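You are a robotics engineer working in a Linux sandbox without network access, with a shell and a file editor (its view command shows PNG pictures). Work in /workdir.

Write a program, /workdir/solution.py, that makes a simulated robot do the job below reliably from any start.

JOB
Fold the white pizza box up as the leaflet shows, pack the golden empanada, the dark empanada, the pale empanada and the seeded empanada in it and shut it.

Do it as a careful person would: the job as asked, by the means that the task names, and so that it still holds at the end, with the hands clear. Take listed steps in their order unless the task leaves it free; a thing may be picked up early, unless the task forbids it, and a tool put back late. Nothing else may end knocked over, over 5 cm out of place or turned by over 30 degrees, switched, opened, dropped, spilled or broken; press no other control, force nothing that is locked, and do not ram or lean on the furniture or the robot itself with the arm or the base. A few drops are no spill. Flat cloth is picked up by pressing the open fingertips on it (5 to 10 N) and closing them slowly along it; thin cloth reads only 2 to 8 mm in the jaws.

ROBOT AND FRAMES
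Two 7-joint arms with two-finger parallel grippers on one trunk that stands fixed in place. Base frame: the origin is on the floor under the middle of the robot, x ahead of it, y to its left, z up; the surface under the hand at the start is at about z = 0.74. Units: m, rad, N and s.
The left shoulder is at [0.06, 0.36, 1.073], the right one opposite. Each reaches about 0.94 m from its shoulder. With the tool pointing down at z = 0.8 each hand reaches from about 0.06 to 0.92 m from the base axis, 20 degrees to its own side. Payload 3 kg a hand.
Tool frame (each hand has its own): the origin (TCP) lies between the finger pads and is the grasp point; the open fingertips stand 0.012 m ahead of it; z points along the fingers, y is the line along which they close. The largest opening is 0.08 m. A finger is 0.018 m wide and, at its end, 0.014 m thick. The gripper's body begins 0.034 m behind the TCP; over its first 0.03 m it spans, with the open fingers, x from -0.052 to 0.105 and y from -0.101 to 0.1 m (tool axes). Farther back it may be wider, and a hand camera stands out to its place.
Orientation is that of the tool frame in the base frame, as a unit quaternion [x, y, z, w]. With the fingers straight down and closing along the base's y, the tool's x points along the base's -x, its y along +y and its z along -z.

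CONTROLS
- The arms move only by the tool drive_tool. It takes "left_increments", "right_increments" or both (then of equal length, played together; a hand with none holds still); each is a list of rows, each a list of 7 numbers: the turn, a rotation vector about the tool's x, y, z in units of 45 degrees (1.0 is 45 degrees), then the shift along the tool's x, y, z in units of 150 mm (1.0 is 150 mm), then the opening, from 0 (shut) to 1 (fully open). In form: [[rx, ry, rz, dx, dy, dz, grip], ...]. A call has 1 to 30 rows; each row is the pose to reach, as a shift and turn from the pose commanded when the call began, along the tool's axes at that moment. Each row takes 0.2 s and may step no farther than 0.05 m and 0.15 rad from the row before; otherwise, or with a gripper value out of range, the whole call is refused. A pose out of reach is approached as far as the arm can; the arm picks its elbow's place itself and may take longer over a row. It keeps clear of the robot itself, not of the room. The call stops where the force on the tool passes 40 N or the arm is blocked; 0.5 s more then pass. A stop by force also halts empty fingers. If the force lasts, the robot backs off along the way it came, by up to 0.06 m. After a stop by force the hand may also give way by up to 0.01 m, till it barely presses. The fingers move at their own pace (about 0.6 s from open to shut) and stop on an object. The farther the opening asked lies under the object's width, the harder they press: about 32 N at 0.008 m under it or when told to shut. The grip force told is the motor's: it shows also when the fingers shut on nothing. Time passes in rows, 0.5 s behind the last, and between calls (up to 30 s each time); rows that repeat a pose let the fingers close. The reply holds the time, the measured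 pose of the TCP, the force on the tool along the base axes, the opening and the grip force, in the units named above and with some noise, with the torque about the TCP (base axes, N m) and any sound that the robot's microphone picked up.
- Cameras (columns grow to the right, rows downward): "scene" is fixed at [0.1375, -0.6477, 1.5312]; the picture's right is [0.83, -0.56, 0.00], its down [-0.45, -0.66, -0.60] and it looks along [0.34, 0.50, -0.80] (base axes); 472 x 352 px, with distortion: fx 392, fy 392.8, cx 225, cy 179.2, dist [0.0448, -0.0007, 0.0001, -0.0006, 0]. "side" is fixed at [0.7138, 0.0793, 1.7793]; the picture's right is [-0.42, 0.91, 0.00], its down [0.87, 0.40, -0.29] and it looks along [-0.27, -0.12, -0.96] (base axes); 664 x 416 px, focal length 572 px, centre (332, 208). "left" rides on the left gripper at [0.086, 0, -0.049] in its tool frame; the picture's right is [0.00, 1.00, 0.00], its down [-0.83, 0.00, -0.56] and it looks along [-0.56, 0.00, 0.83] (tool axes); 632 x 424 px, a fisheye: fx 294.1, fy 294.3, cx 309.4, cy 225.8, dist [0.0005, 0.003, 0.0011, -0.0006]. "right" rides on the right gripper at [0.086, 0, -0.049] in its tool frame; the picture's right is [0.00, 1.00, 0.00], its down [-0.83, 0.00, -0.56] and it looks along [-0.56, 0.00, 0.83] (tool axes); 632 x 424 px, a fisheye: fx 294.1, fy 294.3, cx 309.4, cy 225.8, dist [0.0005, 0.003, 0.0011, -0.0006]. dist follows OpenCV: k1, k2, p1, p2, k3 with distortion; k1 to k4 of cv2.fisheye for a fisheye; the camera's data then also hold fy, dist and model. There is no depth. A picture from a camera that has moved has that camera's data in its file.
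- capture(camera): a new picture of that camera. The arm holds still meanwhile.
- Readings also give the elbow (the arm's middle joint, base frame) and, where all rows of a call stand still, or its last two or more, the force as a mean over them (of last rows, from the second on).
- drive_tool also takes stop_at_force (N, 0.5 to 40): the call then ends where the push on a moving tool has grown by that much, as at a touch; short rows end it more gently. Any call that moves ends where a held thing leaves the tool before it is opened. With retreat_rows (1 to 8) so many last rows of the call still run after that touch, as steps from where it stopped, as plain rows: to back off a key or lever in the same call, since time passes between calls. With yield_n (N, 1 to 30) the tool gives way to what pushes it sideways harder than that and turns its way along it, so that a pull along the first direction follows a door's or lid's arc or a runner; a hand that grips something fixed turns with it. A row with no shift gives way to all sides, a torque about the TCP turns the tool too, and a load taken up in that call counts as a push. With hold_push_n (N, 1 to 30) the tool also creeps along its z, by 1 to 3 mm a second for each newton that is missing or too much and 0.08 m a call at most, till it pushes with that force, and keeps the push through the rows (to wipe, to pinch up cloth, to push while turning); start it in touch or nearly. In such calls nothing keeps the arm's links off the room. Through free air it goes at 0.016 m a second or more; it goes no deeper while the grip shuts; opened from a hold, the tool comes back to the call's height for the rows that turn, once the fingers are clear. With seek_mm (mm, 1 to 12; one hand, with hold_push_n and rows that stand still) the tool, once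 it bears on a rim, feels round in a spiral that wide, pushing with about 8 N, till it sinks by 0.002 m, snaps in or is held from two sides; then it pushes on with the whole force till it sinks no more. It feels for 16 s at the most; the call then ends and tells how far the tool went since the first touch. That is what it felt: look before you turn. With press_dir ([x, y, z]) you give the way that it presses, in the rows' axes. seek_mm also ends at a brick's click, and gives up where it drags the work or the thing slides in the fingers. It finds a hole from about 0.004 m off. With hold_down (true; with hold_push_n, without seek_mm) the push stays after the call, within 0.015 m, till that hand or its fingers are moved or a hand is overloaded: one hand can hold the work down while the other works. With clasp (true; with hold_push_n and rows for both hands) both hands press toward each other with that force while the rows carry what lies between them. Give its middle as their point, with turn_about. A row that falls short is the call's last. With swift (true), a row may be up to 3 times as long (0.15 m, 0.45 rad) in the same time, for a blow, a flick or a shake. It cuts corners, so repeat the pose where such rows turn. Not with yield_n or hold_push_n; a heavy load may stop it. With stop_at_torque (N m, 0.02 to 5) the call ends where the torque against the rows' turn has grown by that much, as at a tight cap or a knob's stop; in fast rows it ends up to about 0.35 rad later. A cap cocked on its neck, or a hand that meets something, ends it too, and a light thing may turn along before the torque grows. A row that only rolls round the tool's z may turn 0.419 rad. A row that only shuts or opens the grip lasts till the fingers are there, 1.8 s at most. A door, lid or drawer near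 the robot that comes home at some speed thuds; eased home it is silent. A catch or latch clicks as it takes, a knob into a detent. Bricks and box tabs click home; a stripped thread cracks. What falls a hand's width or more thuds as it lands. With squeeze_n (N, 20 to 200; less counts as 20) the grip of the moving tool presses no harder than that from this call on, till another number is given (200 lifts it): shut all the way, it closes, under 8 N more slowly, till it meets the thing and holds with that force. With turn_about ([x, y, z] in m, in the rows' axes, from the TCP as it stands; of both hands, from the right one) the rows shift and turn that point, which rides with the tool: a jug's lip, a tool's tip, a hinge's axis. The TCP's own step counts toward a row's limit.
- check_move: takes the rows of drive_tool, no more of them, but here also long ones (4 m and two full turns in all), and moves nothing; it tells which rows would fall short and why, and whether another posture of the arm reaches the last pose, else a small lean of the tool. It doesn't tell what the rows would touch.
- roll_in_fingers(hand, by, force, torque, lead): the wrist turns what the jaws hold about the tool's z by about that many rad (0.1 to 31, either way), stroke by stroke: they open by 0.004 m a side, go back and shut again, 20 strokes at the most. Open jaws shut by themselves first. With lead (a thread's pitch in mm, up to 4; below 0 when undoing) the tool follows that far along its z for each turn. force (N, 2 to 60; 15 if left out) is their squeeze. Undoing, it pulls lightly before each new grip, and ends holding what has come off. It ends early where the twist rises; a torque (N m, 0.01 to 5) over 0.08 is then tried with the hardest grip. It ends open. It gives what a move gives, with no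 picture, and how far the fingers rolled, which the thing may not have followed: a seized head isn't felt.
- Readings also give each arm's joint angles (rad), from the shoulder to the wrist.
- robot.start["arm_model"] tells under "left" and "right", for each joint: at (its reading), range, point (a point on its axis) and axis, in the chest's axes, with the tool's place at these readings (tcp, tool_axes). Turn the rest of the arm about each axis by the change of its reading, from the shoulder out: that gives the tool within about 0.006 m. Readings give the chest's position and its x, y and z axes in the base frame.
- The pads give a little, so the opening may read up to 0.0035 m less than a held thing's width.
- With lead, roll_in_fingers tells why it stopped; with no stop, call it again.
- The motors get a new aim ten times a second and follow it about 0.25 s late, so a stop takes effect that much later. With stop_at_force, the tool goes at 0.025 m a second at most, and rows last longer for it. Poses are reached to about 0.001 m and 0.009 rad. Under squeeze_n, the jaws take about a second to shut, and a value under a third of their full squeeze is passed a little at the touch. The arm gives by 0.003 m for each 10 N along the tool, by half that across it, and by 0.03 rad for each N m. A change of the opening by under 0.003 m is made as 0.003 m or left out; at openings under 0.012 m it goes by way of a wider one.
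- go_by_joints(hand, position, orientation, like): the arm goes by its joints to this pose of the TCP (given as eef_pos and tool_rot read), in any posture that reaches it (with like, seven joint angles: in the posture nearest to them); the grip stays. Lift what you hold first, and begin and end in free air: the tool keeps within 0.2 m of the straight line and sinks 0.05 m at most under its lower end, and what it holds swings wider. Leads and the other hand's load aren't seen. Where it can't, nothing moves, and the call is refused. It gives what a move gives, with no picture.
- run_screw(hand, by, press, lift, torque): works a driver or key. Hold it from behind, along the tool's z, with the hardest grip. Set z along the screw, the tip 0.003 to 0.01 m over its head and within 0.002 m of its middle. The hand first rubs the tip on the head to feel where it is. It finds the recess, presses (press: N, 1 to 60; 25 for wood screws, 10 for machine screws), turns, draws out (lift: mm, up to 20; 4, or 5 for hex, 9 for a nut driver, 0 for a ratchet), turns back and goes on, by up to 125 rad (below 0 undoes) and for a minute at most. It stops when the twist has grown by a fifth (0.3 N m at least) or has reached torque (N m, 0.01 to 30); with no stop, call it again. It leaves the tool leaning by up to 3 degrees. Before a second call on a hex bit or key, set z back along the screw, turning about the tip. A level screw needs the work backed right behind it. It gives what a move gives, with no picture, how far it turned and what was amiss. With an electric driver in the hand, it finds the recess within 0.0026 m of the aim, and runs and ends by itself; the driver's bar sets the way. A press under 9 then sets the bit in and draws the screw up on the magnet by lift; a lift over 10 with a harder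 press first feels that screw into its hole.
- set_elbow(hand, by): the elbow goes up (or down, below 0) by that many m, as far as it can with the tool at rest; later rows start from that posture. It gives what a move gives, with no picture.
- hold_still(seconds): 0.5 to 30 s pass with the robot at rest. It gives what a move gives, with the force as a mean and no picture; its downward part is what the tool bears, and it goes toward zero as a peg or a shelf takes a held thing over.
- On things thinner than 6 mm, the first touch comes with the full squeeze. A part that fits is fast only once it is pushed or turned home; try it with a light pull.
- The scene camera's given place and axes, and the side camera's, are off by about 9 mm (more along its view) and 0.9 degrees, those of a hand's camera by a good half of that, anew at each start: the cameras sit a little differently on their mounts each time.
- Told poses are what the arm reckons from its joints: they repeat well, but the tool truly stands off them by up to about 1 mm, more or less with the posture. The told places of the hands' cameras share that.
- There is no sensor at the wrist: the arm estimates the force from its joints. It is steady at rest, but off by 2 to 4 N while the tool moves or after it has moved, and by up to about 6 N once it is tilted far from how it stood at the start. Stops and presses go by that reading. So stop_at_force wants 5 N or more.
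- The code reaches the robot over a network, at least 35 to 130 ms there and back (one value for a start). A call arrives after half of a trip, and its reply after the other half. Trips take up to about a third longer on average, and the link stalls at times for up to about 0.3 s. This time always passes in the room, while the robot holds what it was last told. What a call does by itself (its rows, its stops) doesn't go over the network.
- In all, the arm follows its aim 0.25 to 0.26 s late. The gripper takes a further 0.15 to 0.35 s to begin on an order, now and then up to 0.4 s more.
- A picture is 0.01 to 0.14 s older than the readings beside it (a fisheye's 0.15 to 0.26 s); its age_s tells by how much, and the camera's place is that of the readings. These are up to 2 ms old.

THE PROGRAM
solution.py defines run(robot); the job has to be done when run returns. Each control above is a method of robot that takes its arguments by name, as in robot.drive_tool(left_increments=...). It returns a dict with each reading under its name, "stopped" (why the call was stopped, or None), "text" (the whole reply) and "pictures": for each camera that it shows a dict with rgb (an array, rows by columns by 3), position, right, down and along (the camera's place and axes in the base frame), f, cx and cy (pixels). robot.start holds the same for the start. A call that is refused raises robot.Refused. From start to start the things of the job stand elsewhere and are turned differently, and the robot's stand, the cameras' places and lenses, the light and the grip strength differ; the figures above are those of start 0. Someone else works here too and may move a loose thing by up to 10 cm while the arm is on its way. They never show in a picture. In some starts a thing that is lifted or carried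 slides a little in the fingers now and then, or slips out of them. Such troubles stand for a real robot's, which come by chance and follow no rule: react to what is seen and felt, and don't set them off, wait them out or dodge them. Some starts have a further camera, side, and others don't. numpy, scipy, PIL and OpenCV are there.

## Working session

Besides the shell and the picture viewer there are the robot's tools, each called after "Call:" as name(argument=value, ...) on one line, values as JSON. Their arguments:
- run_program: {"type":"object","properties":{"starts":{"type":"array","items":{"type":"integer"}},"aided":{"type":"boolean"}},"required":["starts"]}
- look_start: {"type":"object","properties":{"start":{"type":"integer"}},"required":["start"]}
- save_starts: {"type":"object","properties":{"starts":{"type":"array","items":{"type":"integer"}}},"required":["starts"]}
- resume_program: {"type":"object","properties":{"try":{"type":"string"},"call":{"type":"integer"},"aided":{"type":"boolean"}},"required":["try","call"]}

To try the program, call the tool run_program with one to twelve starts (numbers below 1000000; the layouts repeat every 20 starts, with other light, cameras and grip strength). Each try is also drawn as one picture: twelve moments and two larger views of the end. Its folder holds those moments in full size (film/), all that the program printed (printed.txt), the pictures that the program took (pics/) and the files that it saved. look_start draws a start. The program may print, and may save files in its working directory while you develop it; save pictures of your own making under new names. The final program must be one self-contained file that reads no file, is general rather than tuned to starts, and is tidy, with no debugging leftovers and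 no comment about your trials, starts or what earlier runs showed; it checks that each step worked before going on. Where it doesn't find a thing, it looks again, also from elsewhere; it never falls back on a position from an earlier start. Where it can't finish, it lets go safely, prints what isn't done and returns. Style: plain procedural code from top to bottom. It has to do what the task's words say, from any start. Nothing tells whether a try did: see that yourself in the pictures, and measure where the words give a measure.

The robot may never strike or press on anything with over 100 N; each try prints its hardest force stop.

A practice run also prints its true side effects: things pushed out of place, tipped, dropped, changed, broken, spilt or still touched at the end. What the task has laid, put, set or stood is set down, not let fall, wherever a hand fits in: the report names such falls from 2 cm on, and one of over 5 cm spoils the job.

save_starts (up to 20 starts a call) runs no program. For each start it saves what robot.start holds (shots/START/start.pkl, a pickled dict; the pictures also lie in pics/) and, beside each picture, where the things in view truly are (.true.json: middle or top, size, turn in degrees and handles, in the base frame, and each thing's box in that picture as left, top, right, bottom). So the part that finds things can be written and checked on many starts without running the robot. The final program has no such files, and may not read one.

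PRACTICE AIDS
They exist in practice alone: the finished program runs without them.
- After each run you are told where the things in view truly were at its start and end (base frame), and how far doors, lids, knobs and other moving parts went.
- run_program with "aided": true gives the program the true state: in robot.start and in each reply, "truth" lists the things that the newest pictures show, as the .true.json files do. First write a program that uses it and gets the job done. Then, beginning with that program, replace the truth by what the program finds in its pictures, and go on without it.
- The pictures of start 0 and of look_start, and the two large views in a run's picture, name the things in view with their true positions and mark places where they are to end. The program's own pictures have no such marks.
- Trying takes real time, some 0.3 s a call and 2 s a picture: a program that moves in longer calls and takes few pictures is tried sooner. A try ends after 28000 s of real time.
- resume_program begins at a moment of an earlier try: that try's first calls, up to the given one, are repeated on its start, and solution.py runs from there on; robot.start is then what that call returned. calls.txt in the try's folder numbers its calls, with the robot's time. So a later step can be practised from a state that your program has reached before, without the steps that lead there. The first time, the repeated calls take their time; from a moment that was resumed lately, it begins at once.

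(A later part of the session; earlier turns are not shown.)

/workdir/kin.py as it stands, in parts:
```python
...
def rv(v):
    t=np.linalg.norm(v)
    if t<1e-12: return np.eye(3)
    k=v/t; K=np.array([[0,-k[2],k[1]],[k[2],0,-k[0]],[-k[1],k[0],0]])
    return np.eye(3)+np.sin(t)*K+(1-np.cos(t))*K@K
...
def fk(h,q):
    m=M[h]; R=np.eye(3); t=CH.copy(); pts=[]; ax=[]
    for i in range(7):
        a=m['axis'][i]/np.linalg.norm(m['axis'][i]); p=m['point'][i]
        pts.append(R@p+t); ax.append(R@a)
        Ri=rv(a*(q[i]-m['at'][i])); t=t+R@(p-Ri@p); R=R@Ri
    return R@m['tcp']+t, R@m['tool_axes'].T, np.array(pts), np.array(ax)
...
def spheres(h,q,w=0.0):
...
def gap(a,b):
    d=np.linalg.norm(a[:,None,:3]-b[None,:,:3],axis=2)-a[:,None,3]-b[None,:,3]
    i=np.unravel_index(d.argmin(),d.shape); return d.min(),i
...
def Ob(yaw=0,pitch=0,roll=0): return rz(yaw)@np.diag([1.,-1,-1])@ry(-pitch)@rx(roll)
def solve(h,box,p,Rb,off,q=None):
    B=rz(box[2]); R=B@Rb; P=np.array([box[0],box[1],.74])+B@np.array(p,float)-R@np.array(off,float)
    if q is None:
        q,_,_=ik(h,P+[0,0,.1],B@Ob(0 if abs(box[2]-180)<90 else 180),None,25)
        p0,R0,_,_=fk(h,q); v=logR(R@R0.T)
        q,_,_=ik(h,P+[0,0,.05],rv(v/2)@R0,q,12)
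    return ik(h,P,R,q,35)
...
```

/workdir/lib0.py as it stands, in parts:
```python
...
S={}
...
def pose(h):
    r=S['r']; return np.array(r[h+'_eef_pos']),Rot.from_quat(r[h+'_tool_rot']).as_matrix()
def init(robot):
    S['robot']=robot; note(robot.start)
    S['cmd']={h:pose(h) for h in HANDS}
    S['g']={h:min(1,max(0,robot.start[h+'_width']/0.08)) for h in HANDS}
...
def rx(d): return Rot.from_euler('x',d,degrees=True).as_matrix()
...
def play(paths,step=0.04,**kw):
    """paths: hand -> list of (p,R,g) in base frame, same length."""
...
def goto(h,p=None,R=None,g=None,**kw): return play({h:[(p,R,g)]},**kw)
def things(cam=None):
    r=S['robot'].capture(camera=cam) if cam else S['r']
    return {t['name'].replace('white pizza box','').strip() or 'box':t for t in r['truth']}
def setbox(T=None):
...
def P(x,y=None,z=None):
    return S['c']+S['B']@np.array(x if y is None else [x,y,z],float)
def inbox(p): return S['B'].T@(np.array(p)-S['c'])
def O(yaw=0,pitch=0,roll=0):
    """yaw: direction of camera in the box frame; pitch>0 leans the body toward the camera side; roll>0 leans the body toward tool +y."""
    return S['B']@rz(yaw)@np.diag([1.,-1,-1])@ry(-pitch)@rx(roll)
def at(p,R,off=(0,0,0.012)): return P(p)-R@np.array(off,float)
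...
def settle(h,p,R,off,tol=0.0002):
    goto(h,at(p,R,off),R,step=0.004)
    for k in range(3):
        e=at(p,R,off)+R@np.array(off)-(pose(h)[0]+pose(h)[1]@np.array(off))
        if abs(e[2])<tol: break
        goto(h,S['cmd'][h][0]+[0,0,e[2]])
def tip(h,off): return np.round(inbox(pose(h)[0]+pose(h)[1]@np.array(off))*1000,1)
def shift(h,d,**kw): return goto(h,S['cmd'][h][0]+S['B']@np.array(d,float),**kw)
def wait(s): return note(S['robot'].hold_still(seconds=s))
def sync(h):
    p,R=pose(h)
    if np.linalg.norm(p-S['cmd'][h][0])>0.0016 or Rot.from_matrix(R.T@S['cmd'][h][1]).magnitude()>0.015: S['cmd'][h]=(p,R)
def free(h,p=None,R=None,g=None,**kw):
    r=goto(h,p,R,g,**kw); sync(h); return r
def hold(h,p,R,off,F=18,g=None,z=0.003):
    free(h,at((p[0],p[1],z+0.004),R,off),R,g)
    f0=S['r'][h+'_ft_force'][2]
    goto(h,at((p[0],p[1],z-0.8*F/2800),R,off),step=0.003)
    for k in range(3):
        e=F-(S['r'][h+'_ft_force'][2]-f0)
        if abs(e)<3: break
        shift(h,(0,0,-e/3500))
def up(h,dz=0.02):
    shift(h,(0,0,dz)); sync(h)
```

View /workdir/v/a.png

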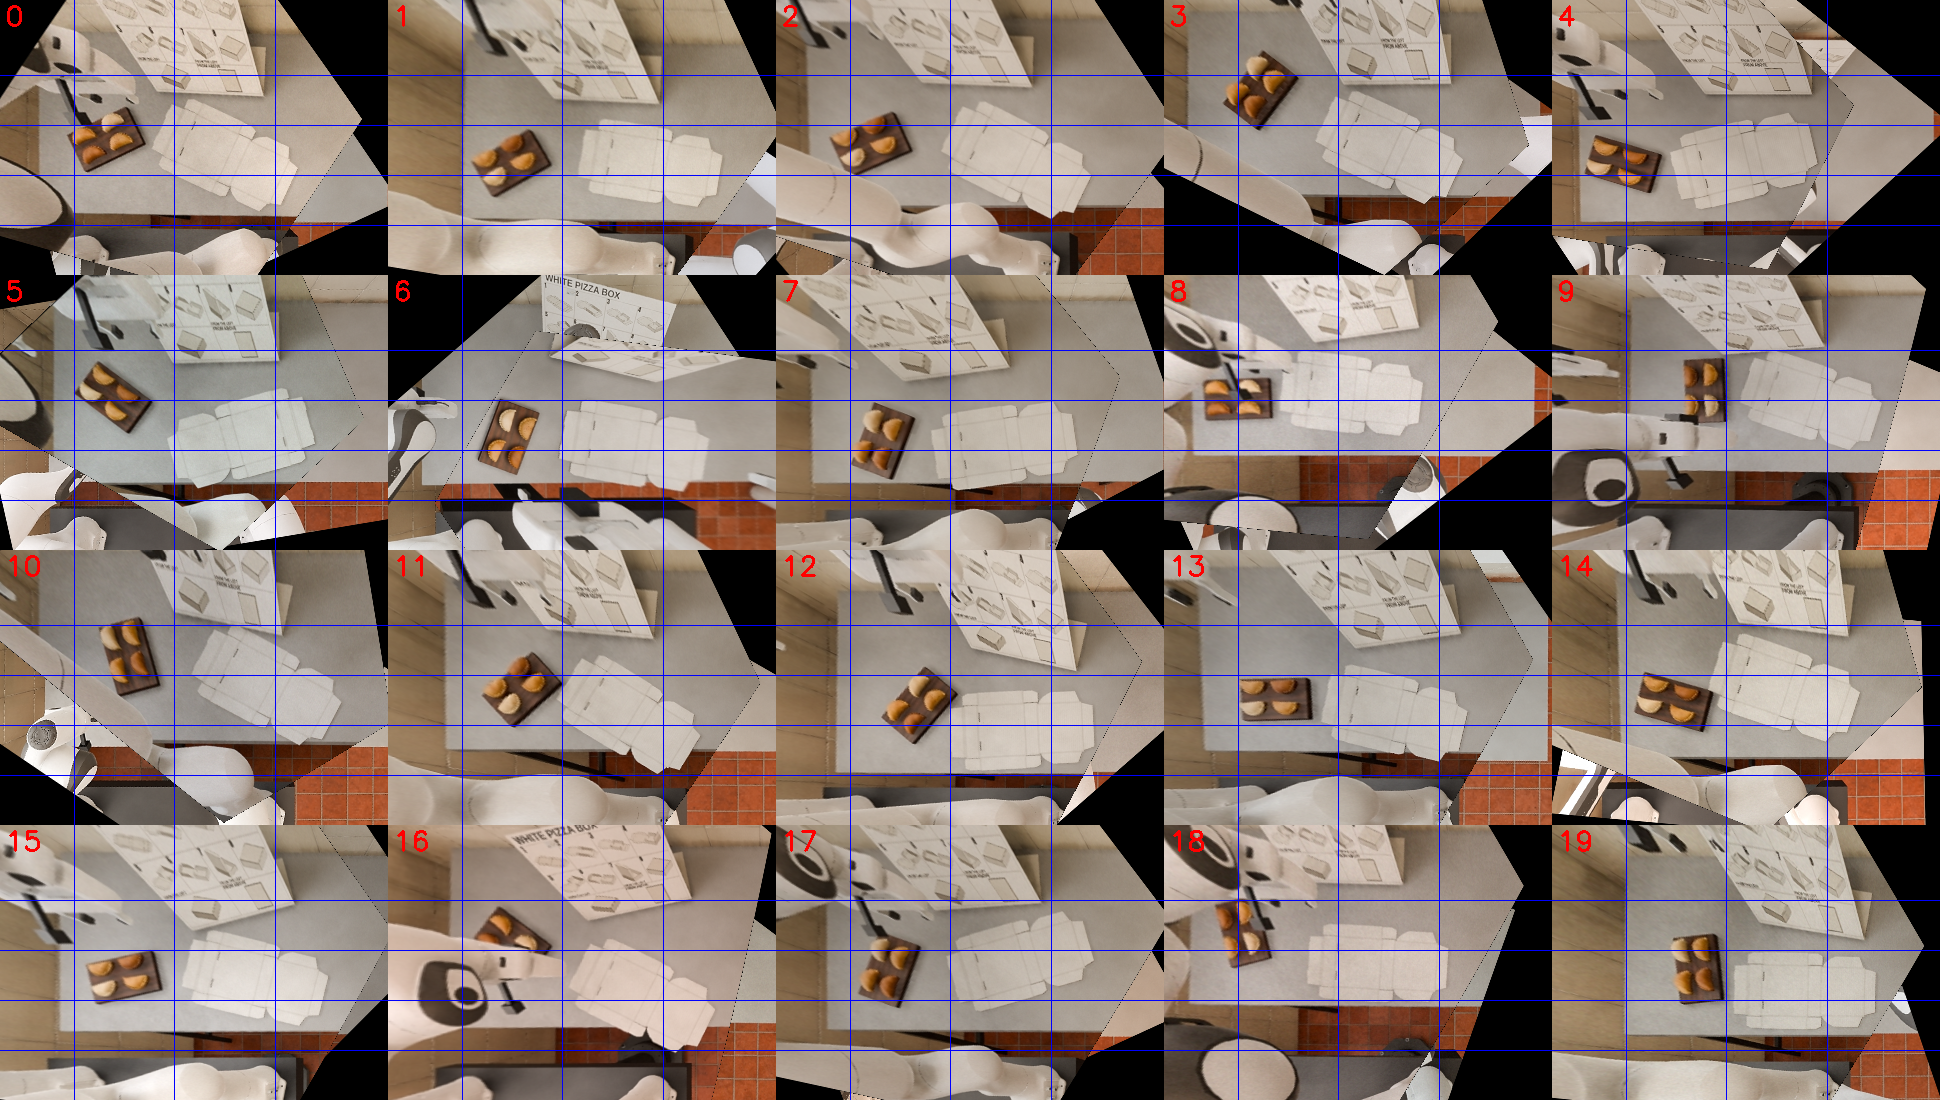

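```bash
cd /workdir
cat >> kin.py <<'E'
def handboxes(w):
    b=[(-.021,.021,-.102,.102,-.05,-.035),(-.031,.031,-.102,.102,-.1,-.05),(-.052,-.029,-.018,.018,-.1,-.046),(.073,.108,-.021,.021,-.09,-.05),(.03,.09,-.02,.02,-.11,-.08)]
    for s in (-1,1):
        for t,z0,z1 in ((.014,-.006,.012),(.02,-.015,-.006),(.026,-.035,-.015)):
            b.append((-.009,.009,*sorted((s*w/2,s*(w/2+t))),z0,z1))
    return np.array(b).reshape(-1,3,2)
_C={}
def cloud(w):
    if w not in _C:
        o=[]
        for b in handboxes(w):
            g=np.stack(np.meshgrid(*[np.linspace(l,h,max(2,int((h-l)/.012)+1)) for l,h in b],indexing='ij'),-1).reshape(-1,3)
            o.append(g[(np.isclose(g,b[:,0])|np.isclose(g,b[:,1])).sum(1)>=2])
        _C[w]=(np.concatenate(o),np.concatenate(o[:5]))
    return _C[w]
def sdf(P,bx):
    d=np.abs(P[:,None]-bx.mean(2))-(bx[:,:,1]-bx[:,:,0])/2
    return (np.linalg.norm(np.maximum(d,0),axis=2)+np.minimum(d.max(2),0)).min(1)
def armsph(h,q): return spheres(h,q)[:32]
def clear(ha,qa,wa,hb,qb,wb):
    pa,Ra,_,_=fk(ha,qa); pb,Rb,_,_=fk(hb,qb); sa=armsph(ha,qa); sb=armsph(hb,qb)
    d1=min(sdf((cloud(wa)[0]@Ra.T+pa-pb)@Rb,handboxes(wb)).min(),sdf((cloud(wb)[0]@Rb.T+pb-pa)@Ra,handboxes(wa)).min())
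    d2=min((sdf((sa[:,:3]-pb)@Rb,handboxes(wb))-sa[:,3]).min(),(sdf((sb[:,:3]-pa)@Ra,handboxes(wa))-sb[:,3]).min())
    own=(sdf((sa[:5,:3]-pa)@Ra,handboxes(wa))-sa[:5,3]).min(),(sdf((sb[:5,:3]-pb)@Rb,handboxes(wb))-sb[:5,3]).min()
    return d1,min(d2,gap(sa,sb)[0],*own)
def check(box,A,Bs,raw=False):
    qa,ea,ma=solve(A[0],box,*A[1:4]); g=np.ones(2); e=ea; m=ma.min(); q=None; w=(A[0],ma.argmin()+1)
    for b in Bs:
        q,eb,mb=solve(b[0],box,*b[1:4],q); g=np.minimum(g,clear(A[0],qa,A[4],b[0],q,b[4])); e=max(e,eb)
        if mb.min()<m: m=mb.min(); w=(b[0],mb.argmin()+1)
    if raw: return g,e,m
    return f"{g[0]*1000:3.0f}{g[1]*1000:4.0f}{'!' if e>.001 else ' '}{m:4.2f}{w[0][0]}{w[1]}"
E
cat > t1.py <<'E'
from kin import *
for a,b in pickle.load(open('runs/020_start18/meet.pkl','rb')): print(np.round(clear('left',np.array(a),0,'right',np.array(b),0),3),end=' ')
boxes=[(.50,-.12,180),(.42,-.12,180),(.50,-.28,180),(.42,-.28,180),(.46,-.28,195),(.46,-.28,165)]
print(); print(boxes)
def show(name,A,W): print(f'{name:26}',' | '.join(check(b,A,W) for b in boxes))
for s,hw,hh,sg in ((1,'left','right',-1),(-1,'right','left',1),(1,'right','left',1)):
  for hp,hr,xh in ((0,20,.045),(0,0,.045),(20,15,.02)):
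    A=(hh,(-s*xh,-sg*.02,.003),Ob(0,-s*hp,sg*hr),(0,sg*.014,.012),0)
    for yw in (90,-90):
        R=Ob(yw); e=R[0,1]*-s
        if yw==90*sg: show(f's{s} {hw} h{hp},{hr} lift{yw}',A,[(hw,(s*u,sg*.03,z),R,(0,e*.054,.012),.08) for u,z in ((.156,0),(.13,.04))])
    for yw in (0,180):
        R=Ob(yw,10*s*(1 if yw==0 else -1)); e=R[0,0]*-s
        if yw==0: show(f's{s} {hw} h{hp},{hr} push{yw}',A,[(hw,(s*u,sg*.03,z),R,(np.sign(e)*.009,0,.012),0) for u,z in ((.156,0),(.10,.04),(.077,.028))])
E
time python3 t1.py
```

```text
[ 0.005 -0.021] [-0.002  0.008] [-0.001  0.029] [-0.006  0.015] [-0.007 -0.013] [-0.016 -0.015] [-0.02  -0.018] [-0.004  0.037] 
[(0.5, -0.12, 180), (0.42, -0.12, 180), (0.5, -0.28, 180), (0.42, -0.28, 180), (0.46, -0.28, 195), (0.46, -0.28, 165)]
s1 left h0,20 lift-90       25  20 0.72l4 |  25  16 0.61l4 |  25  30 0.70r4 |  25  17 0.50r4 |  25  20 0.63r4 |  25  27 0.57r4
s1 left h0,20 push0          3   1 0.57l7 |   3 -12 0.39l7 |   3  12 0.64l7 |   3   5 0.50r4 |   3   8 0.38l7 |   3   2 0.57r4
s1 left h0,0 lift-90        19  21 0.72l4 |  19  23 0.58r4 |  19   4 0.66r4 |  19  -3 0.40r4 |  19  -2 0.53r4 |  19  11 0.51r4
s1 left h0,0 push0          -3 -34 0.57l7 |  -3 -32 0.39l7 |  -3 -25 0.64l7 |  -3 -26 0.40r4 |  -3 -30 0.38l7 |  -3 -34 0.51r4
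s1 left h20,15 lift-90      24  75 0.72l4 |  24  68 0.61l4 |  24  75 0.83r4 |  24  17 0.56r4 |  24  20 0.73r4 |  24  68 0.64r4
s1 left h20,15 push0         5  17 0.57l7 |   5  17 0.39l7 |   5  17 0.64l7 |   5  17 0.51l7 |   5  17 0.38l7 |   5  17 0.64r4
s-1 right h0,20 lift90      78  61 0.70l6 |  78  63 0.55l6 |  78  56 0.77l2 |  78  56 0.80l6 |  78  59 0.81l2 |  78  59 0.82l2
s-1 right h0,20 push0        4  16 0.70l6 |   4  17 0.55l6 |   4   7 0.77l2 |   4   7 0.62r4 |   4   7 0.78r4 |   4  12 0.71r4
s-1 right h0,0 lift90       75  28 0.85r2 |  75  28 0.93l4 |  75  37 0.66l2 |  75  36 0.79l2 |  75  32 0.70l2 |  75  29 0.76l2
s-1 right h0,0 push0        -3 -29 0.89r2 |  -3 -29 0.76r4 |  -3 -17 0.66l2 |  -3 -17 0.62r4 |  -3 -15 0.70l2 |  -3 -26 0.71r4
s-1 right h20,15 lift90     76  95 0.45l6 |  76  96 0.36l6 |  76  96 0.75l2 |  76  89 0.55l7 |  76  65 0.36l7 |  76  95 0.68l6
s-1 right h20,15 push0      14  18 0.45l6 |  14  18 0.36l6 |  14  18 0.75l2 |  14  18 0.55l7 |  14  18 0.36l7 |  14  18 0.68l6
s1 right h0,20 lift90       25  44 0.13r4 |  40  20!0.00r1 |  10  48!0.00r4 |  65 -70!0.00r5 |  81 -45!0.00r1 |  23 -21!0.00r2
s1 right h0,20 push0         3  12 0.17r4 |   3   7!0.00r7 |   3  20!0.00r4 | 295  32!0.00r2 |   3  24!0.00r4 |   3  14!0.00r4
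s1 right h0,0 lift90        19  29 0.13r4 |  12  21!0.00r1 |  -3  16!0.00r4 |  64 -70!0.00r5 |  86 -19!0.00r1 |   7 -21!0.00r2
s1 right h0,0 push0         -3 -13 0.17r4 |  -3  -3!0.00r7 |  -3  -2!0.00r4 | 297  32!0.00r2 |  -3   7!0.00r4 |  -3 -20!0.00r4
s1 right h20,15 lift90      24  80 0.13r4 |  31  68!0.00r1 |   4  62!0.00r4 |  69 -70!0.00r5 |  84   6!0.00r1 |  14  -5!0.00r2
s1 right h20,15 push0        5  17 0.17r4 |   5  12!0.00r7 |   5  17!0.00r4 | 283  32!0.00r2 |   5  17!0.00r4 |   5  17!0.00r4
real	0m6.659s
user	0m6.720s
sys	0m0.042s
```

```bash
cd /workdir; cat >> kin.py <<'E'
def sym(h): return h+[(-x,y) for x,y in h[::-1]]
PAN={'B':(None,None,None,sym([(.1015,-.0916),(.1015,.0916)])),
 'F':('B',(0,-.0916),(0,-1),sym([(.1015,-.1426),(.1015,-.0916)])),'T':('F',(0,-.1426),(0,-1),sym([(.1,-.1494),(.1,-.1426)])),'I':('T',(0,-.1494),(0,-1),sym([(.096,-.199),(.099,-.1494)])),
 'Bk':('B',(0,.0916),(0,1),sym([(.1015,.0916),(.1015,.1425)])),'Lid':('Bk',(0,.1425),(0,1),sym([(.097,.1425),(.097,.3155)])),'Fl':('Lid',(0,.3155),(0,1),sym([(.092,.3155),(.08,.359)]))}
for n,s in (('R',1),('L',-1)):
    PAN[n+'S']=('B',(s*.1015,0),(s,0),[(s*x,y) for x,y in ((.1015,-.088),(.1525,-.088),(.1525,.088),(.1015,.088))])
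    for m,t in (('F',-1),('B',1)): PAN[n+m]=(n+'S',(0,t*.088),(0,t),[(s*x,t*y) for x,y in ((.1037,.088),(.151,.088),(.15,.128),(.14,.147),(.1037,.147))])
    PAN[n+'W']=('Lid',(s*.097,0),(s,0),[(s*x,y) for x,y in ((.097,.149),(.114,.156),(.125,.169),(.14,.196),(.14,.29),(.097,.309))])
def place(name,ang):
    par,p,d,_=PAN[name]
    if par is None: return np.eye(3),np.zeros(3)
    R,t=place(par,ang); Ri=rv(np.radians(ang.get(name,0))*np.cross([*d,0],[0,0,1.])); p=np.r_[p,.0015]
    return R@Ri,t+R@(p-Ri@p)
_P={}
def pcloud(name):
    if name not in _P:
        import cv2
        poly=np.array(PAN[name][3],np.float32); lo,hi=poly.min(0),poly.max(0)
        g=np.stack(np.meshgrid(*[np.linspace(l,h,int((h-l)/.006)+2) for l,h in zip(lo,hi)]),-1).reshape(-1,2)
        g=np.array([p for p in g if cv2.pointPolygonTest(poly*1000,(float(p[0]*1000),float(p[1]*1000)),True)>-.01]); _P[name]=np.c_[g,np.full(len(g),.0015)]
    return _P[name]
def panelgap(pose,ang,skip=()):
    """gap of hand body (no fingers) to all panels, and of the fingers to those not in skip"""
    _,p,R,off,w=pose; t0=np.array(p)-R@np.array(off); bx=handboxes(w); best=(1,'')
    for n in PAN:
        Rn,t=place(n,ang); Q=(pcloud(n)@Rn.T+t-t0)@R
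        best=min(best,(round((sdf(Q,bx[:5] if n in skip else bx).min()-.0015)*1000),n))
    return min(best,(round((cloud(w)[1]@R.T+t0)[:,2].min()*1000),'table'))
BOXES=[(.50,-.12,180),(.42,-.12,180),(.50,-.28,180),(.42,-.28,180)]
def report(name,A,W,boxes=None): print(f'{name:26}',' | '.join(check(b,A,W) for b in boxes or BOXES),end=' ')
E
cat > t1.py <<'E'
from kin import *
for s,hw,hh,sg,w in ((1,'left','right',-1,.08),(-1,'right','left',1,0),(-1,'right','left',1,.04)):
  for hy,hp,hr,xh,yh in ((0,0,20,.045,.02),(0,20,15,.02,.02),(0,25,15,.0,.02),(0,15,20,.03,.02),(0,15,20,.03,.04)):
    A=(hh,(-s*xh,-sg*yh,.003),Ob(90+90*s,hp,-s*sg*hr),(.009,-s*sg*.014,.012),0)
    R=Ob(90*sg); e=R[0,1]*-s
    report(f's{s} w{w} h{hp},{hr},{xh},{yh}',A,[(hw,(s*u,sg*.02,z),R,(0,e*(.014+w/2),.012),w) for u,z in ((.156,0),(.10,.04),(.077,.028))])
    print(panelgap(A,{'LS' if s>0 else 'RS':79},('B',)))
E
time python3 t1.py
```

```text
s1 w0.08 h0,20,0.045,0.02   14   8 0.74r4 |  14  25 0.55r4 |  14 -17 0.63r4 |  14 -11 0.39r4 (1, '')
s1 w0.08 h20,15,0.02,0.02   14  18 0.75r7 |  14   5 0.62r7 |  14  21 0.41r7 |  14   9 0.26r7 (-8, 'LS')
s1 w0.08 h25,15,0.0,0.02     2  18 0.70r7 |   2   8 0.53r7 |   2  23 0.40r7 |   2   9 0.27r7 (-18, 'LS')
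s1 w0.08 h15,20,0.03,0.02   19  11 0.75l4 |  19  -3 0.57r4 |  19  13 0.33r7 |  19   2 0.16r7 (-4, 'LS')
s1 w0.08 h15,20,0.03,0.04   27  22 0.75l4 |  27   7 0.55r4 |  27  27 0.30r7 |  27   9 0.13r7 (-4, 'LS')
s-1 w0 h0,20,0.045,0.02     -6  -6 0.72l6 |  -6  -7 0.57l6 |  -6 -28 0.76l2 |  -6 -25 0.52r4 (1, '')
s-1 w0 h20,15,0.02,0.02     -4  -2 0.47l6 |  -4  -2 0.38l6 |  -4  -2 0.75l2 |  -4  -9 0.52r4 (-8, 'RS')
s-1 w0 h25,15,0.0,0.02     -13 -11 0.40l6 | -13 -11 0.32l6 | -13 -11 0.69l7 | -13 -16 0.47l7 (-18, 'RS')
s-1 w0 h15,20,0.03,0.02     -1   4 0.44l6 |  -1   4 0.33l6 |  -1   1 0.73l6 |  -1  -2 0.52r4 (-4, 'RS')
s-1 w0 h15,20,0.03,0.04      1  19 0.41l6 |   1  14 0.29l6 |   1  12 0.69l6 |   1   0 0.52r4 (-4, 'RS')
s-1 w0.04 h0,20,0.045,0.02   6   0 0.72l6 |   6   6 0.57l6 |   6 -17 0.76l2 |   6 -16 0.58r4 (1, '')
s-1 w0.04 h20,15,0.02,0.02  -4  16 0.47l6 |  -4  16 0.38l6 |  -4  16 0.75l2 |  -4   8 0.57l7 (-8, 'RS')
s-1 w0.04 h25,15,0.0,0.02   -5   6 0.40l6 |  -5   6 0.32l6 |  -5   6 0.69l7 |  -5  -3 0.47l7 (-18, 'RS')
s-1 w0.04 h15,20,0.03,0.02   2  20 0.44l6 |   2  20 0.33l6 |   2  15 0.73l6 |   2  14 0.58r4 (-4, 'RS')
s-1 w0.04 h15,20,0.03,0.04  20  32 0.41l6 |  20  32 0.29l6 |  20  25 0.69l6 |  20  23 0.58r4 (-4, 'RS')
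real	0m3.996s
user	0m4.044s
sys	0m0.088s
```

```bash
cd /workdir; sed -i "s/best=(1,'')/best=(99,'')/" kin.py; cat > t1.py <<'E'
from kin import *
for s,hw,hh,sg,w in ((1,'left','right',-1,.08),(-1,'right','left',1,0),(-1,'right','left',1,.04)):
  for hp,hr,xh,yh,pw in ((0,24,.04,.03,25),(8,24,.035,.03,25),(8,24,.035,.03,15)):
    A=(hh,(-s*xh,-sg*yh,.003),Ob(90+90*s,hp,-s*sg*hr),(.009,-s*sg*.014,.012),0)
    R=Ob(90*sg); e=R[0,1]*-s
    report(f's{s} w{w} lift',A,[(hw,(s*u,-sg*.01,z),R,(0,e*(.014+w/2),.012),w) for u,z in ((.156,0),(.13,.04))]); print()
    R=Ob(90*sg,pw)
    W=[(hw,(s*u,sg*.03,z),R,(.009,e*(.014+w/2),.012),w) for u,z in ((.156,.003),(.10,.04),(.077,.028))]
    report(f'   h{hp},{hr},{xh},{yh} {pw}',A,W)
    print(panelgap(A,{'LS' if s>0 else 'RS':79},('B',)),panelgap(W[2],{'LS':133,'RS':133},('LS','RS')))
E
time python3 t1.py
```

```text
s1 w0.08 lift               53  25!0.00r7 |  61  55 0.53r4 |  61  11 0.62r4 |  61 -13 0.38r4 
   h0,24,0.04,0.03 25        0  39!0.00r7 |  29  55 0.11l6 |  29  22 0.59l6 |  29  13 0.38r4 (4, 'LS') (25, 'B')
s1 w0.08 lift               67  36 0.75r4 |  67  37 0.53r4 |  67  27 0.39r7 |  67 -13 0.07r7 
   h8,24,0.035,0.03 25      37  27 0.23l6 |  37  39 0.11l6 |  37  27 0.39r7 |  37  10 0.07r7 (-5, 'LS') (25, 'B')
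s1 w0.08 lift               67  36 0.75r4 |  67  37 0.53r4 |  67  27 0.39r7 |  67 -13 0.07r7 
   h8,24,0.035,0.03 15      37  20 0.56l6 |  37  30 0.46l6 |  37  17 0.39r7 |  37  -1 0.07r7 (-5, 'LS') (25, 'B')
s-1 w0 lift                 21  19 0.65l6 |  21  24 0.49l6 |  21   7 0.77l2 |  21   8 0.70r4 
   h0,24,0.04,0.03 25      -11   4 0.65l6 | -11  -5 0.49l6 | -11  17 0.77l2 | -11  14 0.60r4 (4, 'RS') (11, 'LB')
s-1 w0 lift                 27  36 0.49l6 |  27  38 0.35l6 |  27  27 0.72l6 |  27  28 0.61l6 
   h8,24,0.035,0.03 25      -3  17 0.49l6 |  -3   9 0.35l6 |  -3  30 0.72l6 |  -3  28 0.60r4 (-5, 'RS') (11, 'LB')
s-1 w0 lift                 27  36 0.49l6 |  27  38 0.35l6 |  27  27 0.72l6 |  27  28 0.61l6 
   h8,24,0.035,0.03 15      -3   3 0.49l6 |  -3  -9 0.35l6 |  -3  11 0.72l6 |  -3   7 0.56r4 (-5, 'RS') (25, 'B')
s-1 w0.04 lift              41  31 0.65l6 |  41  35 0.49l6 |  41  22 0.77l2 |  41  23 0.72l6 
   h0,24,0.04,0.03 25        9  25 0.65l6 |   9  16 0.49l6 |   9  36 0.77l2 |   9  33 0.66r4 (4, 'RS') (18, 'LB')
s-1 w0.04 lift              47  50 0.49l6 |  47  53 0.35l6 |  47  44 0.72l6 |  47  44 0.61l6 
   h8,24,0.035,0.03 25      17  37 0.49l6 |  17  30 0.35l6 |  17  46 0.72l6 |  17  47 0.61l6 (-5, 'RS') (18, 'LB')
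s-1 w0.04 lift              47  50 0.49l6 |  47  53 0.35l6 |  47  44 0.72l6 |  47  44 0.61l6 
   h8,24,0.035,0.03 15      17  25 0.49l6 |  17  13 0.35l6 |  17  29 0.72l6 |  17  27 0.61l6 (-5, 'RS') (25, 'B')
real	0m4.335s
user	0m4.486s
sys	0m0.039s
```

```bash
cd /workdir; sed -i "s/^BOXES=.*/BOXES=[(.50,-.12,180),(.46,-.12,180),(.50,-.28,180),(.46,-.28,180)]/" kin.py; cat > t1.py <<'E'
from kin import *
for hp,yh,pw,yw in ((25,-.135,0,-.065),(25,-.135,10,-.07),(25,-.135,20,-.075),(15,-.135,20,-.07)):
  A=('left',(0,yh,.003),Ob(-90,hp),(.009,0,.012),.08)
  for s in (1,-1):
    R=Ob(90,pw); e=R[0,1]*s
    W=[('right',(s*u,yw,z),R,(.009,e*.04,.012),.08) for u,z in ((.156,.0006),(.13,.04),(.10,.04),(.077,.028))]
    report(f's{s} h{hp},{yh} w{pw},{yw}',A,W)
    print(min(panelgap(A,{'LS':a,'RS':a},('F','T')) for a in (70,80,90,100,110,120,133)),panelgap(W[3],{'LS':133,'RS':133},('LS','RS')))
E
time python3 t1.py
```

```text
s1 h25,-0.135 w0,-0.065     -1 -15 0.54r4 |  -1  -6 0.45r4 |  -1   1 0.26r4 |  -1   4 0.16r4 (4, 'LF') (4, 'RF')
s-1 h25,-0.135 w0,-0.065    -1 -28 0.64l6 |  -1 -21 0.56l6 |  -1 -16 0.67r4 |  -1 -15 0.54r4 (4, 'LF') (4, 'LF')
s1 h25,-0.135 w10,-0.07      1  -9 0.48r4 |   1  10 0.40r4 |   1 -30 0.23r4 |   1 -33 0.24r4 (4, 'LF') (1, 'RF')
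s-1 h25,-0.135 w10,-0.07     1 -23 0.64l6 |   1 -21 0.56l6 |   1 -25 0.67r4 |   1 -28 0.55r4 (4, 'LF') (1, 'LF')
s1 h25,-0.135 w20,-0.075     2  17 0.43r6 |   2  17 0.33r6 |   2 -32 0.37r4 |   2 -37 0.28r4 (4, 'LF') (2, 'RF')
s-1 h25,-0.135 w20,-0.075    2 -31 0.64l6 |   2 -33 0.56l6 |   2 -27 0.70r4 |   2 -32 0.59r4 (4, 'LF') (2, 'LF')
s1 h15,-0.135 w20,-0.07      1   4 0.43r6 |   1   4 0.32r6 |   1 -33 0.36r4 |   1 -36 0.28r4 (4, 'LF') (4, 'RF')
s-1 h15,-0.135 w20,-0.07     1 -37 0.75l6 |   1 -39 0.68l6 |   1 -36 0.70r4 |   1 -42 0.59r4 (4, 'LF') (4, 'LF')
real	0m2.837s
user	0m2.944s
sys	0m0.045s
```

```bash
cd /workdir
cat > exp.py <<'E'
def lift(hw,hh,piv,out,L,R,final,pre=0.004,leave=85,dbg=True):
    piv=np.array(piv+(0.0015,),float); out=np.array(out+(0,),float); Z=np.array([0,0,1.])
    e=np.sign(-(S['B']@out)@R[:,1]); R=R@rx(2*e); off=(0,e*0.054,0.012)
    def pt(t,d=pre):
        a=np.radians(t); lead=-0.0009+0.004*np.clip((t-60)/50,0,1); r=L-d*np.clip((150-t)/40,0,1)
        return piv+out*(r*np.cos(a)-lead*np.sin(a))+Z*(r*np.sin(a)+lead*np.cos(a))
    free(hw,at(pt(0,-0.004)+Z*0.03,R,off),R,1)
    free(hw,at(pt(0,-0.004)+Z*0.003,R,off),R,1)
    settle(hw,pt(0,-0.004),R,off)
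    dz=S['cmd'][hw][0]-at(pt(0,-0.004),R,off); dz[:2]=0
    goto(hw,at(pt(0),R,off)+dz,step=0.004); show('pre',hands=(hw,))
    for a,b in ((0,45),(45,leave)):
        play({hw:[(at(pt(t),R,off)+dz,None,None) for t in np.arange(a+5,b+1,5)]}); show(str(b),hands=(hw,))
    shift(hh,(0,0,0.07)); sync(hh); show('holder off',hands=(hw,))
    a=np.sign(inbox(pose(hh)[0])[1]-piv[1])
    shift(hh,(0,a*0.12,0.03))
    for a,b in ((leave,110),(110,final)):
        play({hw:[(at(pt(t),R,off)+dz,None,None) for t in np.arange(a+5,b+1,5)]}); show(str(b),hands=(hw,))
    wait(8); show('held',hands=(hw,))
    play({hw:[(at(pt(t,-0.003),R,off)+dz,None,None) for t in np.arange(final-10,89,-10)]})
    up(hw,0.06); show('rel',hands=())
def run(robot):
    init(robot)
    setbox(things('scene'))
    RH=O(-90,-40); oh=(-0.009,0,0.012)
    free('right',at((-0.02,0.02,0.1),RH,oh),RH,0.6)
    hold('right',(-0.02,0.02),RH,oh,20)
    show('hold')
    R=O(-90); free('left',at((0.2,-0.02,0.1),R),R,1)
    lift('left','right',(0.1015,-0.02),(1,0),0.051,R,135)
E
cat lib0.py exp.py > solution.py
```

```text
(no output)
```

Call:
run_program(starts=[18], aided=true)

```text
start 18: the program ran to its end; ended at 37 s after 20 calls; force stops 0; side effects: none; picture: runs/021_start18/film.png
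truly, at the start (base frame, m): white pizza box middle [0.542, -0.082, 0.741], turned 177.0 degrees; golden empanada middle [0.73, 0.349, 0.767], turned -169.0 degrees; white pizza box inside top [0.542, -0.084, 0.743], turned 177.0 degrees; dark empanada middle [0.708, 0.426, 0.767], turned -162.0 degrees; pale empanada middle [0.613, 0.318, 0.767], turned -160.0 degrees; seeded empanada middle [0.594, 0.396, 0.767], turned -167.0 degrees; serving board middle [0.661, 0.375, 0.747], turned 105.0 degrees; white pizza box left side middle [0.669, -0.088, 0.741], turned to 0.0 degrees (shut 90.0, open 0.0); white pizza box back wall middle [0.537, -0.199, 0.741], turned to -0.0 degrees (shut 90.0, open 0.0); white pizza box left back ear middle [0.663, -0.205, 0.741], turned to 0.0 degrees (shut 90.0, open 0.0); white pizza box front wall middle [0.548, 0.035, 0.741], turned to -0.0 degrees (shut 90.0, open 0.0); white pizza box left front ear middle [0.675, 0.029, 0.741], turned to -0.0 degrees (shut 90.0, open 0.0); white pizza box wall top middle [0.549, 0.064, 0.741], turned to -0.0 degrees (shut 90.0, open 0.0); white pizza box right side middle [0.415, -0.076, 0.741], turned to 0.0 degrees (shut 90.0, open 0.0); white pizza box right back ear middle [0.41, -0.192, 0.741], turned to 0.0 degrees (shut 90.0, open 0.0); white pizza box inner wall middle [0.551, 0.092, 0.741], turned to -0.0 degrees (shut 90.0, open 0.0)
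truly, at the end (base frame, m): white pizza box middle [0.544, -0.082, 0.742], turned 177.0 degrees; golden empanada middle [0.73, 0.349, 0.767], turned -169.0 degrees; white pizza box inside top [0.544, -0.084, 0.743], turned 177.0 degrees; dark empanada middle [0.708, 0.426, 0.767], turned -162.0 degrees; pale empanada middle [0.613, 0.318, 0.767], turned -160.0 degrees; seeded empanada middle [0.594, 0.396, 0.767], turned -167.0 degrees; white pizza box back wall middle [0.538, -0.199, 0.742], turned to 0.0 degrees (shut 90.0, open 0.0); white pizza box right side middle [0.417, -0.076, 0.742], turned to 0.0 degrees (shut 90.0, open 0.0); white pizza box lid middle [0.532, -0.311, 0.741], turned to -0.0 degrees (shut 90.0, open 0.0); white pizza box left back ear middle [0.665, -0.205, 0.742], turned to 0.0 degrees (shut 90.0, open 0.0); white pizza box right front ear middle [0.423, 0.042, 0.742], turned to 0.0 degrees (shut 90.0, open 0.0); white pizza box left lid wing middle [0.649, -0.321, 0.742], turned to 0.0 degrees (shut 90.0, open 0.0); white pizza box right back ear middle [0.411, -0.192, 0.742], turned to 0.0 degrees (shut 90.0, open 0.0); white pizza box right lid wing middle [0.415, -0.308, 0.742], turned to 0.0 degrees (shut 90.0, open 0.0); white pizza box left side middle [0.671, -0.089, 0.742], turned to 0.0 degrees (shut 90.0, open 0.0); white pizza box front wall middle [0.55, 0.035, 0.742], turned to 0.0 degrees (shut 90.0, open 0.0)
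truly, parts that move: white pizza box left side turns from 90 (shut) to 0 (open) degrees: 0 at the start, 0 to 0 on the way, 0 at the end; white pizza box back wall turns from 90 (shut) to 0 (open) degrees: -0 at the start, -0 to -0 on the way, 0 at the end; white pizza box left back ear turns from 90 (shut) to 0 (open) degrees: 0 at the start, 0 to 0 on the way, 0 at the end; white pizza box front wall turns from 90 (shut) to 0 (open) degrees: -0 at the start, -0 to -0 on the way, 0 at the end; white pizza box left front ear turns from 90 (shut) to 0 (open) degrees: -0 at the start, -0 to -0 on the way, 0 at the end; white pizza box wall top turns from 90 (shut) to 0 (open) degrees: -0 at the start, -0 to -0 on the way, -0 at the end; white pizza box right side turns from 90 (shut) to 0 (open) degrees: 0 at the start, 0 to 0 on the way, 0 at the end; white pizza box right back ear turns from 90 (shut) to 0 (open) degrees: 0 at the start, 0 to 0 on the way, 0 at the end
hold  box[0 0 1] y177 t0 L[  25.1 -484.8  245.3]f[ 1 -1  0] R[-20.2  13.3   8.8]f[ 7  1 20]
pre  box[-2  0  1] y177 t0 L[204.6 -19.9   1.9]f[ 3 -1  0]
45  box[-2  0  1] y177 t0 L[189.7 -20.8  35.3]f[ 2 -1 -1]
85  box[-2  0  1] y177 t0 L[159.2 -20.2  49.1]f[ 1 -1  0]
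holder off  box[-2  0  2] y177 t0 L[158.8 -20.1  49.1]f[ 0 -1  0]
110  box[-2  0  2] y177 t0 L[136.9 -20.3  45.5]f[0 0 0]
135  box[-2  0  2] y177 t0 L[118.5 -20.2  34.8]f[ 0 -1  0]
held  box[-2  0  2] y177 t0 L[118.5 -20.2  35.5]f[ 1 -1  1]
rel  box[-2  0  2] y177 t0
```

```bash
cd /workdir; cat > exp.py <<'E'
def trial(hw,R,off,g,pre,h0,y=-0.02,top=12):
    setbox()
    piv=np.array((0.1015,y,0.0015)); out=np.array([1.,0,0]); Z=np.array([0,0,1.]); L=0.051
    def pt(t,d=pre):
        a=np.radians(t); lead=h0-0.0015; r=L-d
        return piv+out*(r*np.cos(a)-lead*np.sin(a))+Z*(L*np.sin(a)+lead*np.cos(a))
    free(hw,at(pt(0,-0.004)+Z*0.012,R,off),R,g)
    settle(hw,pt(0,-0.004),R,off)
    f0=np.array(S['r'][hw+'_ft_force']); h1=tip('right',(0,0,.012))
    dz=S['cmd'][hw][0]-at(pt(0,-0.004),R,off); dz[:2]=0
    goto(hw,at(pt(0),R,off)+dz,step=0.004); t0=tip(hw,off); f=S['B'].T@(np.array(S['r'][hw+'_ft_force'])-f0); h2=tip('right',(0,0,.012))-h1
    play({hw:[(at(pt(t),R,off)+dz,None,None) for t in (top/3,top*2/3,top)]}); a=things()['right side']['now']; t1=tip(hw,off)
    wait(3); b=things()['right side']['now']
    print(f'pre {pre} h0 {h0} tip {t0} f {f.round(0)} holder {h2.round(1)} -> {t1} ang {a} {b}')
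    goto(hw,at(pt(0,-0.004)+Z*0.012,R,off))
def run(robot):
    init(robot)
    setbox(things('scene'))
    RH=O(-90,-40); oh=(-0.009,0,0.012)
    free('right',at((-0.02,0.02,0.1),RH,oh),RH,0.6)
    R=O(-90); free('left',at((0.2,-0.02,0.1),R),R,1)
    for name,R,off,g in (('back',O(-90,0,2),(0,.054,.012),1),('back0',O(-90,0,-1),(0,.014,.012),0),('side',O(0,0),(-.009,0,.012),0)):
        print(name)
        free('left',at((0.2,-0.02,0.1),R),R,g)
        for pre,h0 in ((.004,.0006),(.007,.0006),(.01,.0006),(.007,.0012)):
            setbox(); hold('right',(-0.04,0.02),RH,oh,20)
            trial('left',R,off,g,pre,h0); up('right',0.012)
E
cat lib0.py exp.py > solution.py
```

```text
(no output)
```

Call:
run_program(starts=[18], aided=true)

```text
start 18: the program ran to its end; ended at 188 s after 151 calls; force stops 0; side effects: none; picture: runs/022_start18/film.png
truly, at the start (base frame, m): white pizza box middle [0.542, -0.082, 0.741], turned 177.0 degrees; golden empanada middle [0.73, 0.349, 0.767], turned -169.0 degrees; white pizza box inside top [0.542, -0.084, 0.743], turned 177.0 degrees; dark empanada middle [0.708, 0.426, 0.767], turned -162.0 degrees; pale empanada middle [0.613, 0.318, 0.767], turned -160.0 degrees; seeded empanada middle [0.594, 0.396, 0.767], turned -167.0 degrees; serving board middle [0.661, 0.375, 0.747], turned 105.0 degrees; white pizza box left side middle [0.669, -0.088, 0.741], turned to 0.0 degrees (shut 90.0, open 0.0); white pizza box back wall middle [0.537, -0.199, 0.741], turned to -0.0 degrees (shut 90.0, open 0.0); white pizza box left back ear middle [0.663, -0.205, 0.741], turned to 0.0 degrees (shut 90.0, open 0.0); white pizza box front wall middle [0.548, 0.035, 0.741], turned to -0.0 degrees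 (shut 90.0, open 0.0); white pizza box left front ear middle [0.675, 0.029, 0.741], turned to -0.0 degrees (shut 90.0, open 0.0); white pizza box wall top middle [0.549, 0.064, 0.741], turned to -0.0 degrees (shut 90.0, open 0.0); white pizza box right side middle [0.415, -0.076, 0.741], turned to 0.0 degrees (shut 90.0, open 0.0); white pizza box right back ear middle [0.41, -0.192, 0.741], turned to 0.0 degrees (shut 90.0, open 0.0); white pizza box inner wall middle [0.551, 0.092, 0.741], turned to -0.0 degrees (shut 90.0, open 0.0)
truly, at the end (base frame, m): white pizza box middle [0.571, -0.09, 0.742], turned 174.0 degrees; golden empanada middle [0.73, 0.349, 0.767], turned -169.0 degrees; white pizza box inside top [0.571, -0.092, 0.743], turned 174.0 degrees; dark empanada middle [0.708, 0.426, 0.767], turned -162.0 degrees; pale empanada middle [0.613, 0.318, 0.767], turned -160.0 degrees; seeded empanada middle [0.594, 0.396, 0.767], turned -167.0 degrees; white pizza box right side middle [0.445, -0.078, 0.742], turned to 0.8 degrees (shut 90.0, open 0.0); white pizza box left side middle [0.698, -0.103, 0.742], turned to 0.0 degrees (shut 90.0, open 0.0); white pizza box back wall middle [0.559, -0.207, 0.741], turned to -0.0 degrees (shut 90.0, open 0.0); white pizza box right front ear middle [0.457, 0.039, 0.742], turned to 0.0 degrees (shut 90.0, open 0.0); white pizza box left back ear middle [0.686, -0.219, 0.742], turned to 0.0 degrees (shut 90.0, open 0.0); white pizza box right back ear middle [0.433, -0.194, 0.742], turned to 0.1 degrees (shut 90.0, open 0.0); white pizza box front wall middle [0.583, 0.026, 0.742], turned to 0.0 degrees (shut 90.0, open 0.0); white pizza box left front ear middle [0.709, 0.014, 0.742], turned to 0.0 degrees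 (shut 90.0, open 0.0); white pizza box wall top middle [0.586, 0.055, 0.742], turned to -0.0 degrees (shut 90.0, open 0.0); white pizza box inner wall middle [0.589, 0.083, 0.742], turned to -0.0 degrees (shut 90.0, open 0.0)
truly, parts that move: white pizza box left side turns from 90 (shut) to 0 (open) degrees: 0 at the start, 0 to 0 on the way, 0 at the end; white pizza box back wall turns from 90 (shut) to 0 (open) degrees: -0 at the start, -0 to -0 on the way, -0 at the end; white pizza box left back ear turns from 90 (shut) to 0 (open) degrees: 0 at the start, 0 to 0 on the way, 0 at the end; white pizza box front wall turns from 90 (shut) to 0 (open) degrees: -0 at the start, -0 to -0 on the way, 0 at the end; white pizza box left front ear turns from 90 (shut) to 0 (open) degrees: -0 at the start, -0 to -0 on the way, 0 at the end; white pizza box wall top turns from 90 (shut) to 0 (open) degrees: -0 at the start, -0 to -0 on the way, -0 at the end; white pizza box right side turns from 90 (shut) to 0 (open) degrees: 0 at the start, 0 to 10.1 on the way, 0.8 at the end; white pizza box right back ear turns from 90 (shut) to 0 (open) degrees: 0 at the start, 0 to 0.1 on the way, 0.1 at the end
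back
pre 0.004 h0 0.0006 tip [150.8 -19.7   0.8] f [ 5.  1. -1.] holder [-0.7  0.1  0.1] -> [150.3 -19.7   9.3] ang 9.1 9.1
pre 0.007 h0 0.0006 tip [148.1 -20.    0.6] f [ 6. -0.  2.] holder [-1.9  1.1  0.2] -> [147.5 -20.    9.8] ang 10.1 10.0
pre 0.01 h0 0.0006 tip [145.7 -20.3   0.2] f [ 7. -1.  1.] holder [-2.8  0.9  0.2] -> [145.4 -20.4   8.8] ang 9.4 9.5
pre 0.007 h0 0.0012 tip [149.4 -19.7   1.1] f [ 8. -1.  0.] holder [-1.6  0.2 -0.1] -> [147.8 -20.5   9.6] ang 9.9 9.8
back0
pre 0.004 h0 0.0006 tip [151.4 -19.3   0.5] f [7. 2. 2.] holder [-0.1  0.   0. ] -> [150.2 -20.2   8.3] ang 6.8 6.8
pre 0.007 h0 0.0006 tip [149.6 -19.7   0.4] f [8. 0. 1.] holder [-1.2  0.1  0.5] -> [147.9 -20.    8.5] ang 9.3 9.3
pre 0.01 h0 0.0006 tip [147.  -20.1   0.6] f [ 8. -1.  3.] holder [-2.8  0.5  0.1] -> [145.6 -20.3   8.9] ang 9.2 9.3
pre 0.007 h0 0.0012 tip [148.6 -19.7   0.9] f [ 6. -1.  2.] holder [-1.9  0.2  0. ] -> [147.6 -20.    9.2] ang 9.8 9.8
side
pre 0.004 h0 0.0006 tip [150.5 -19.4   0.6] f [ 5. -1. -0.] holder [-1.4  0.1  0.1] -> [148.2 -20.2  11.3] ang 1.2 1.2
pre 0.007 h0 0.0006 tip [149.6 -19.6   0.2] f [9. 0. 0.] holder [-2.   0.8  0.2] -> [145.  -19.8  11.6] ang 1.0 1.0
pre 0.01 h0 0.0006 tip [147.2 -19.4   0.1] f [10. -1.  2.] holder [-2.9  0.9  0. ] -> [142.3 -20.   10.5] ang 0.6 0.6
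pre 0.007 h0 0.0012 tip [148.5 -19.6   0.2] f [7. 1. 3.] holder [-2.6  0.8  0.2] -> [144.8 -20.3  11.2] ang 0.8 0.8
```

```bash
cd /workdir
cat > exp.py <<'E'
def lift(hw,hh,piv,out,L,R,final,g=1,pre=0.005,leave=85):
    piv=np.array(piv+(0.0015,),float); out=np.array(out+(0,),float); Z=np.array([0,0,1.])
    e=np.sign(-(S['B']@out)@R[:,1]); R=R@rx((2 if g else 0)*e); off=(0,e*(0.014+0.04*g),0.012)
    def pt(t,d=pre,sl=0.003):
        a=np.radians(t); lead=-0.0004+0.004*np.clip((t-60)/50,0,1); r=L-d*np.clip((160-t)/70,0,1)
        return piv+out*(r*np.cos(a)-lead*np.sin(a)-sl)+Z*(r*np.sin(a)+lead*np.cos(a))
    p0=pt(0,-0.004,0)
    free(hw,at(p0+Z*0.03,R,off),R,g)
    free(hw,at(p0+Z*0.003,R,off),R,g)
    settle(hw,p0,R,off)
    dz=S['cmd'][hw][0]-at(p0,R,off); dz[:2]=0
    goto(hw,at(pt(0),R,off)+dz,step=0.004); show('pre',hands=(hw,))
    for a,b in ((0,45),(45,leave)):
        play({hw:[(at(pt(t),R,off)+dz,None,None) for t in np.arange(a+5,b+1,5)]}); show(str(b),hands=(hw,))
    shift(hh,(0,0,0.07)); sync(hh); show('holder off',hands=(hw,))
    a=np.sign(inbox(pose(hh)[0])[1]-piv[1])
    shift(hh,(0,a*0.12,0.03))
    for a,b in ((leave,110),(110,final)):
        play({hw:[(at(pt(t),R,off)+dz,None,None) for t in np.arange(a+5,b+1,5)]}); show(str(b),hands=(hw,))
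    wait(8); show('held',hands=(hw,))
    play({hw:[(at(pt(t,-0.003),R,off)+dz,None,None) for t in np.arange(final-10,89,-10)]})
    up(hw,0.06); show('rel',hands=())
def run(robot):
    init(robot)
    setbox(things('scene'))
    RH=O(-90,-40); oh=(-0.009,0,0.012)
    free('right',at((-0.02,0.02,0.1),RH,oh),RH,0.6)
    hold('right',(-0.02,0.02),RH,oh,20)
    show('hold')
    R=O(-90); free('left',at((0.2,-0.02,0.1),R),R,1)
    lift('left','right',(0.1015,-0.02),(1,0),0.051,R,135)
    setbox()
    RH=O(-90,25); oh=(0.009,0,0.012)
    free('left',at((0,-0.025,0.12),RH,oh),RH,0.6)
    hold('left',(0,-0.025),RH,oh,20); show('hold')
    R=O(90); free('right',at((-0.2,0.2,0.13),R),R,1); free('right',at((-0.2,0.02,0.1),R),R,1)
    lift('right','left',(-0.1015,0.02),(-1,0),0.051,R,135)
E
cat lib0.py exp.py > solution.py
```

```text
(no output)
```

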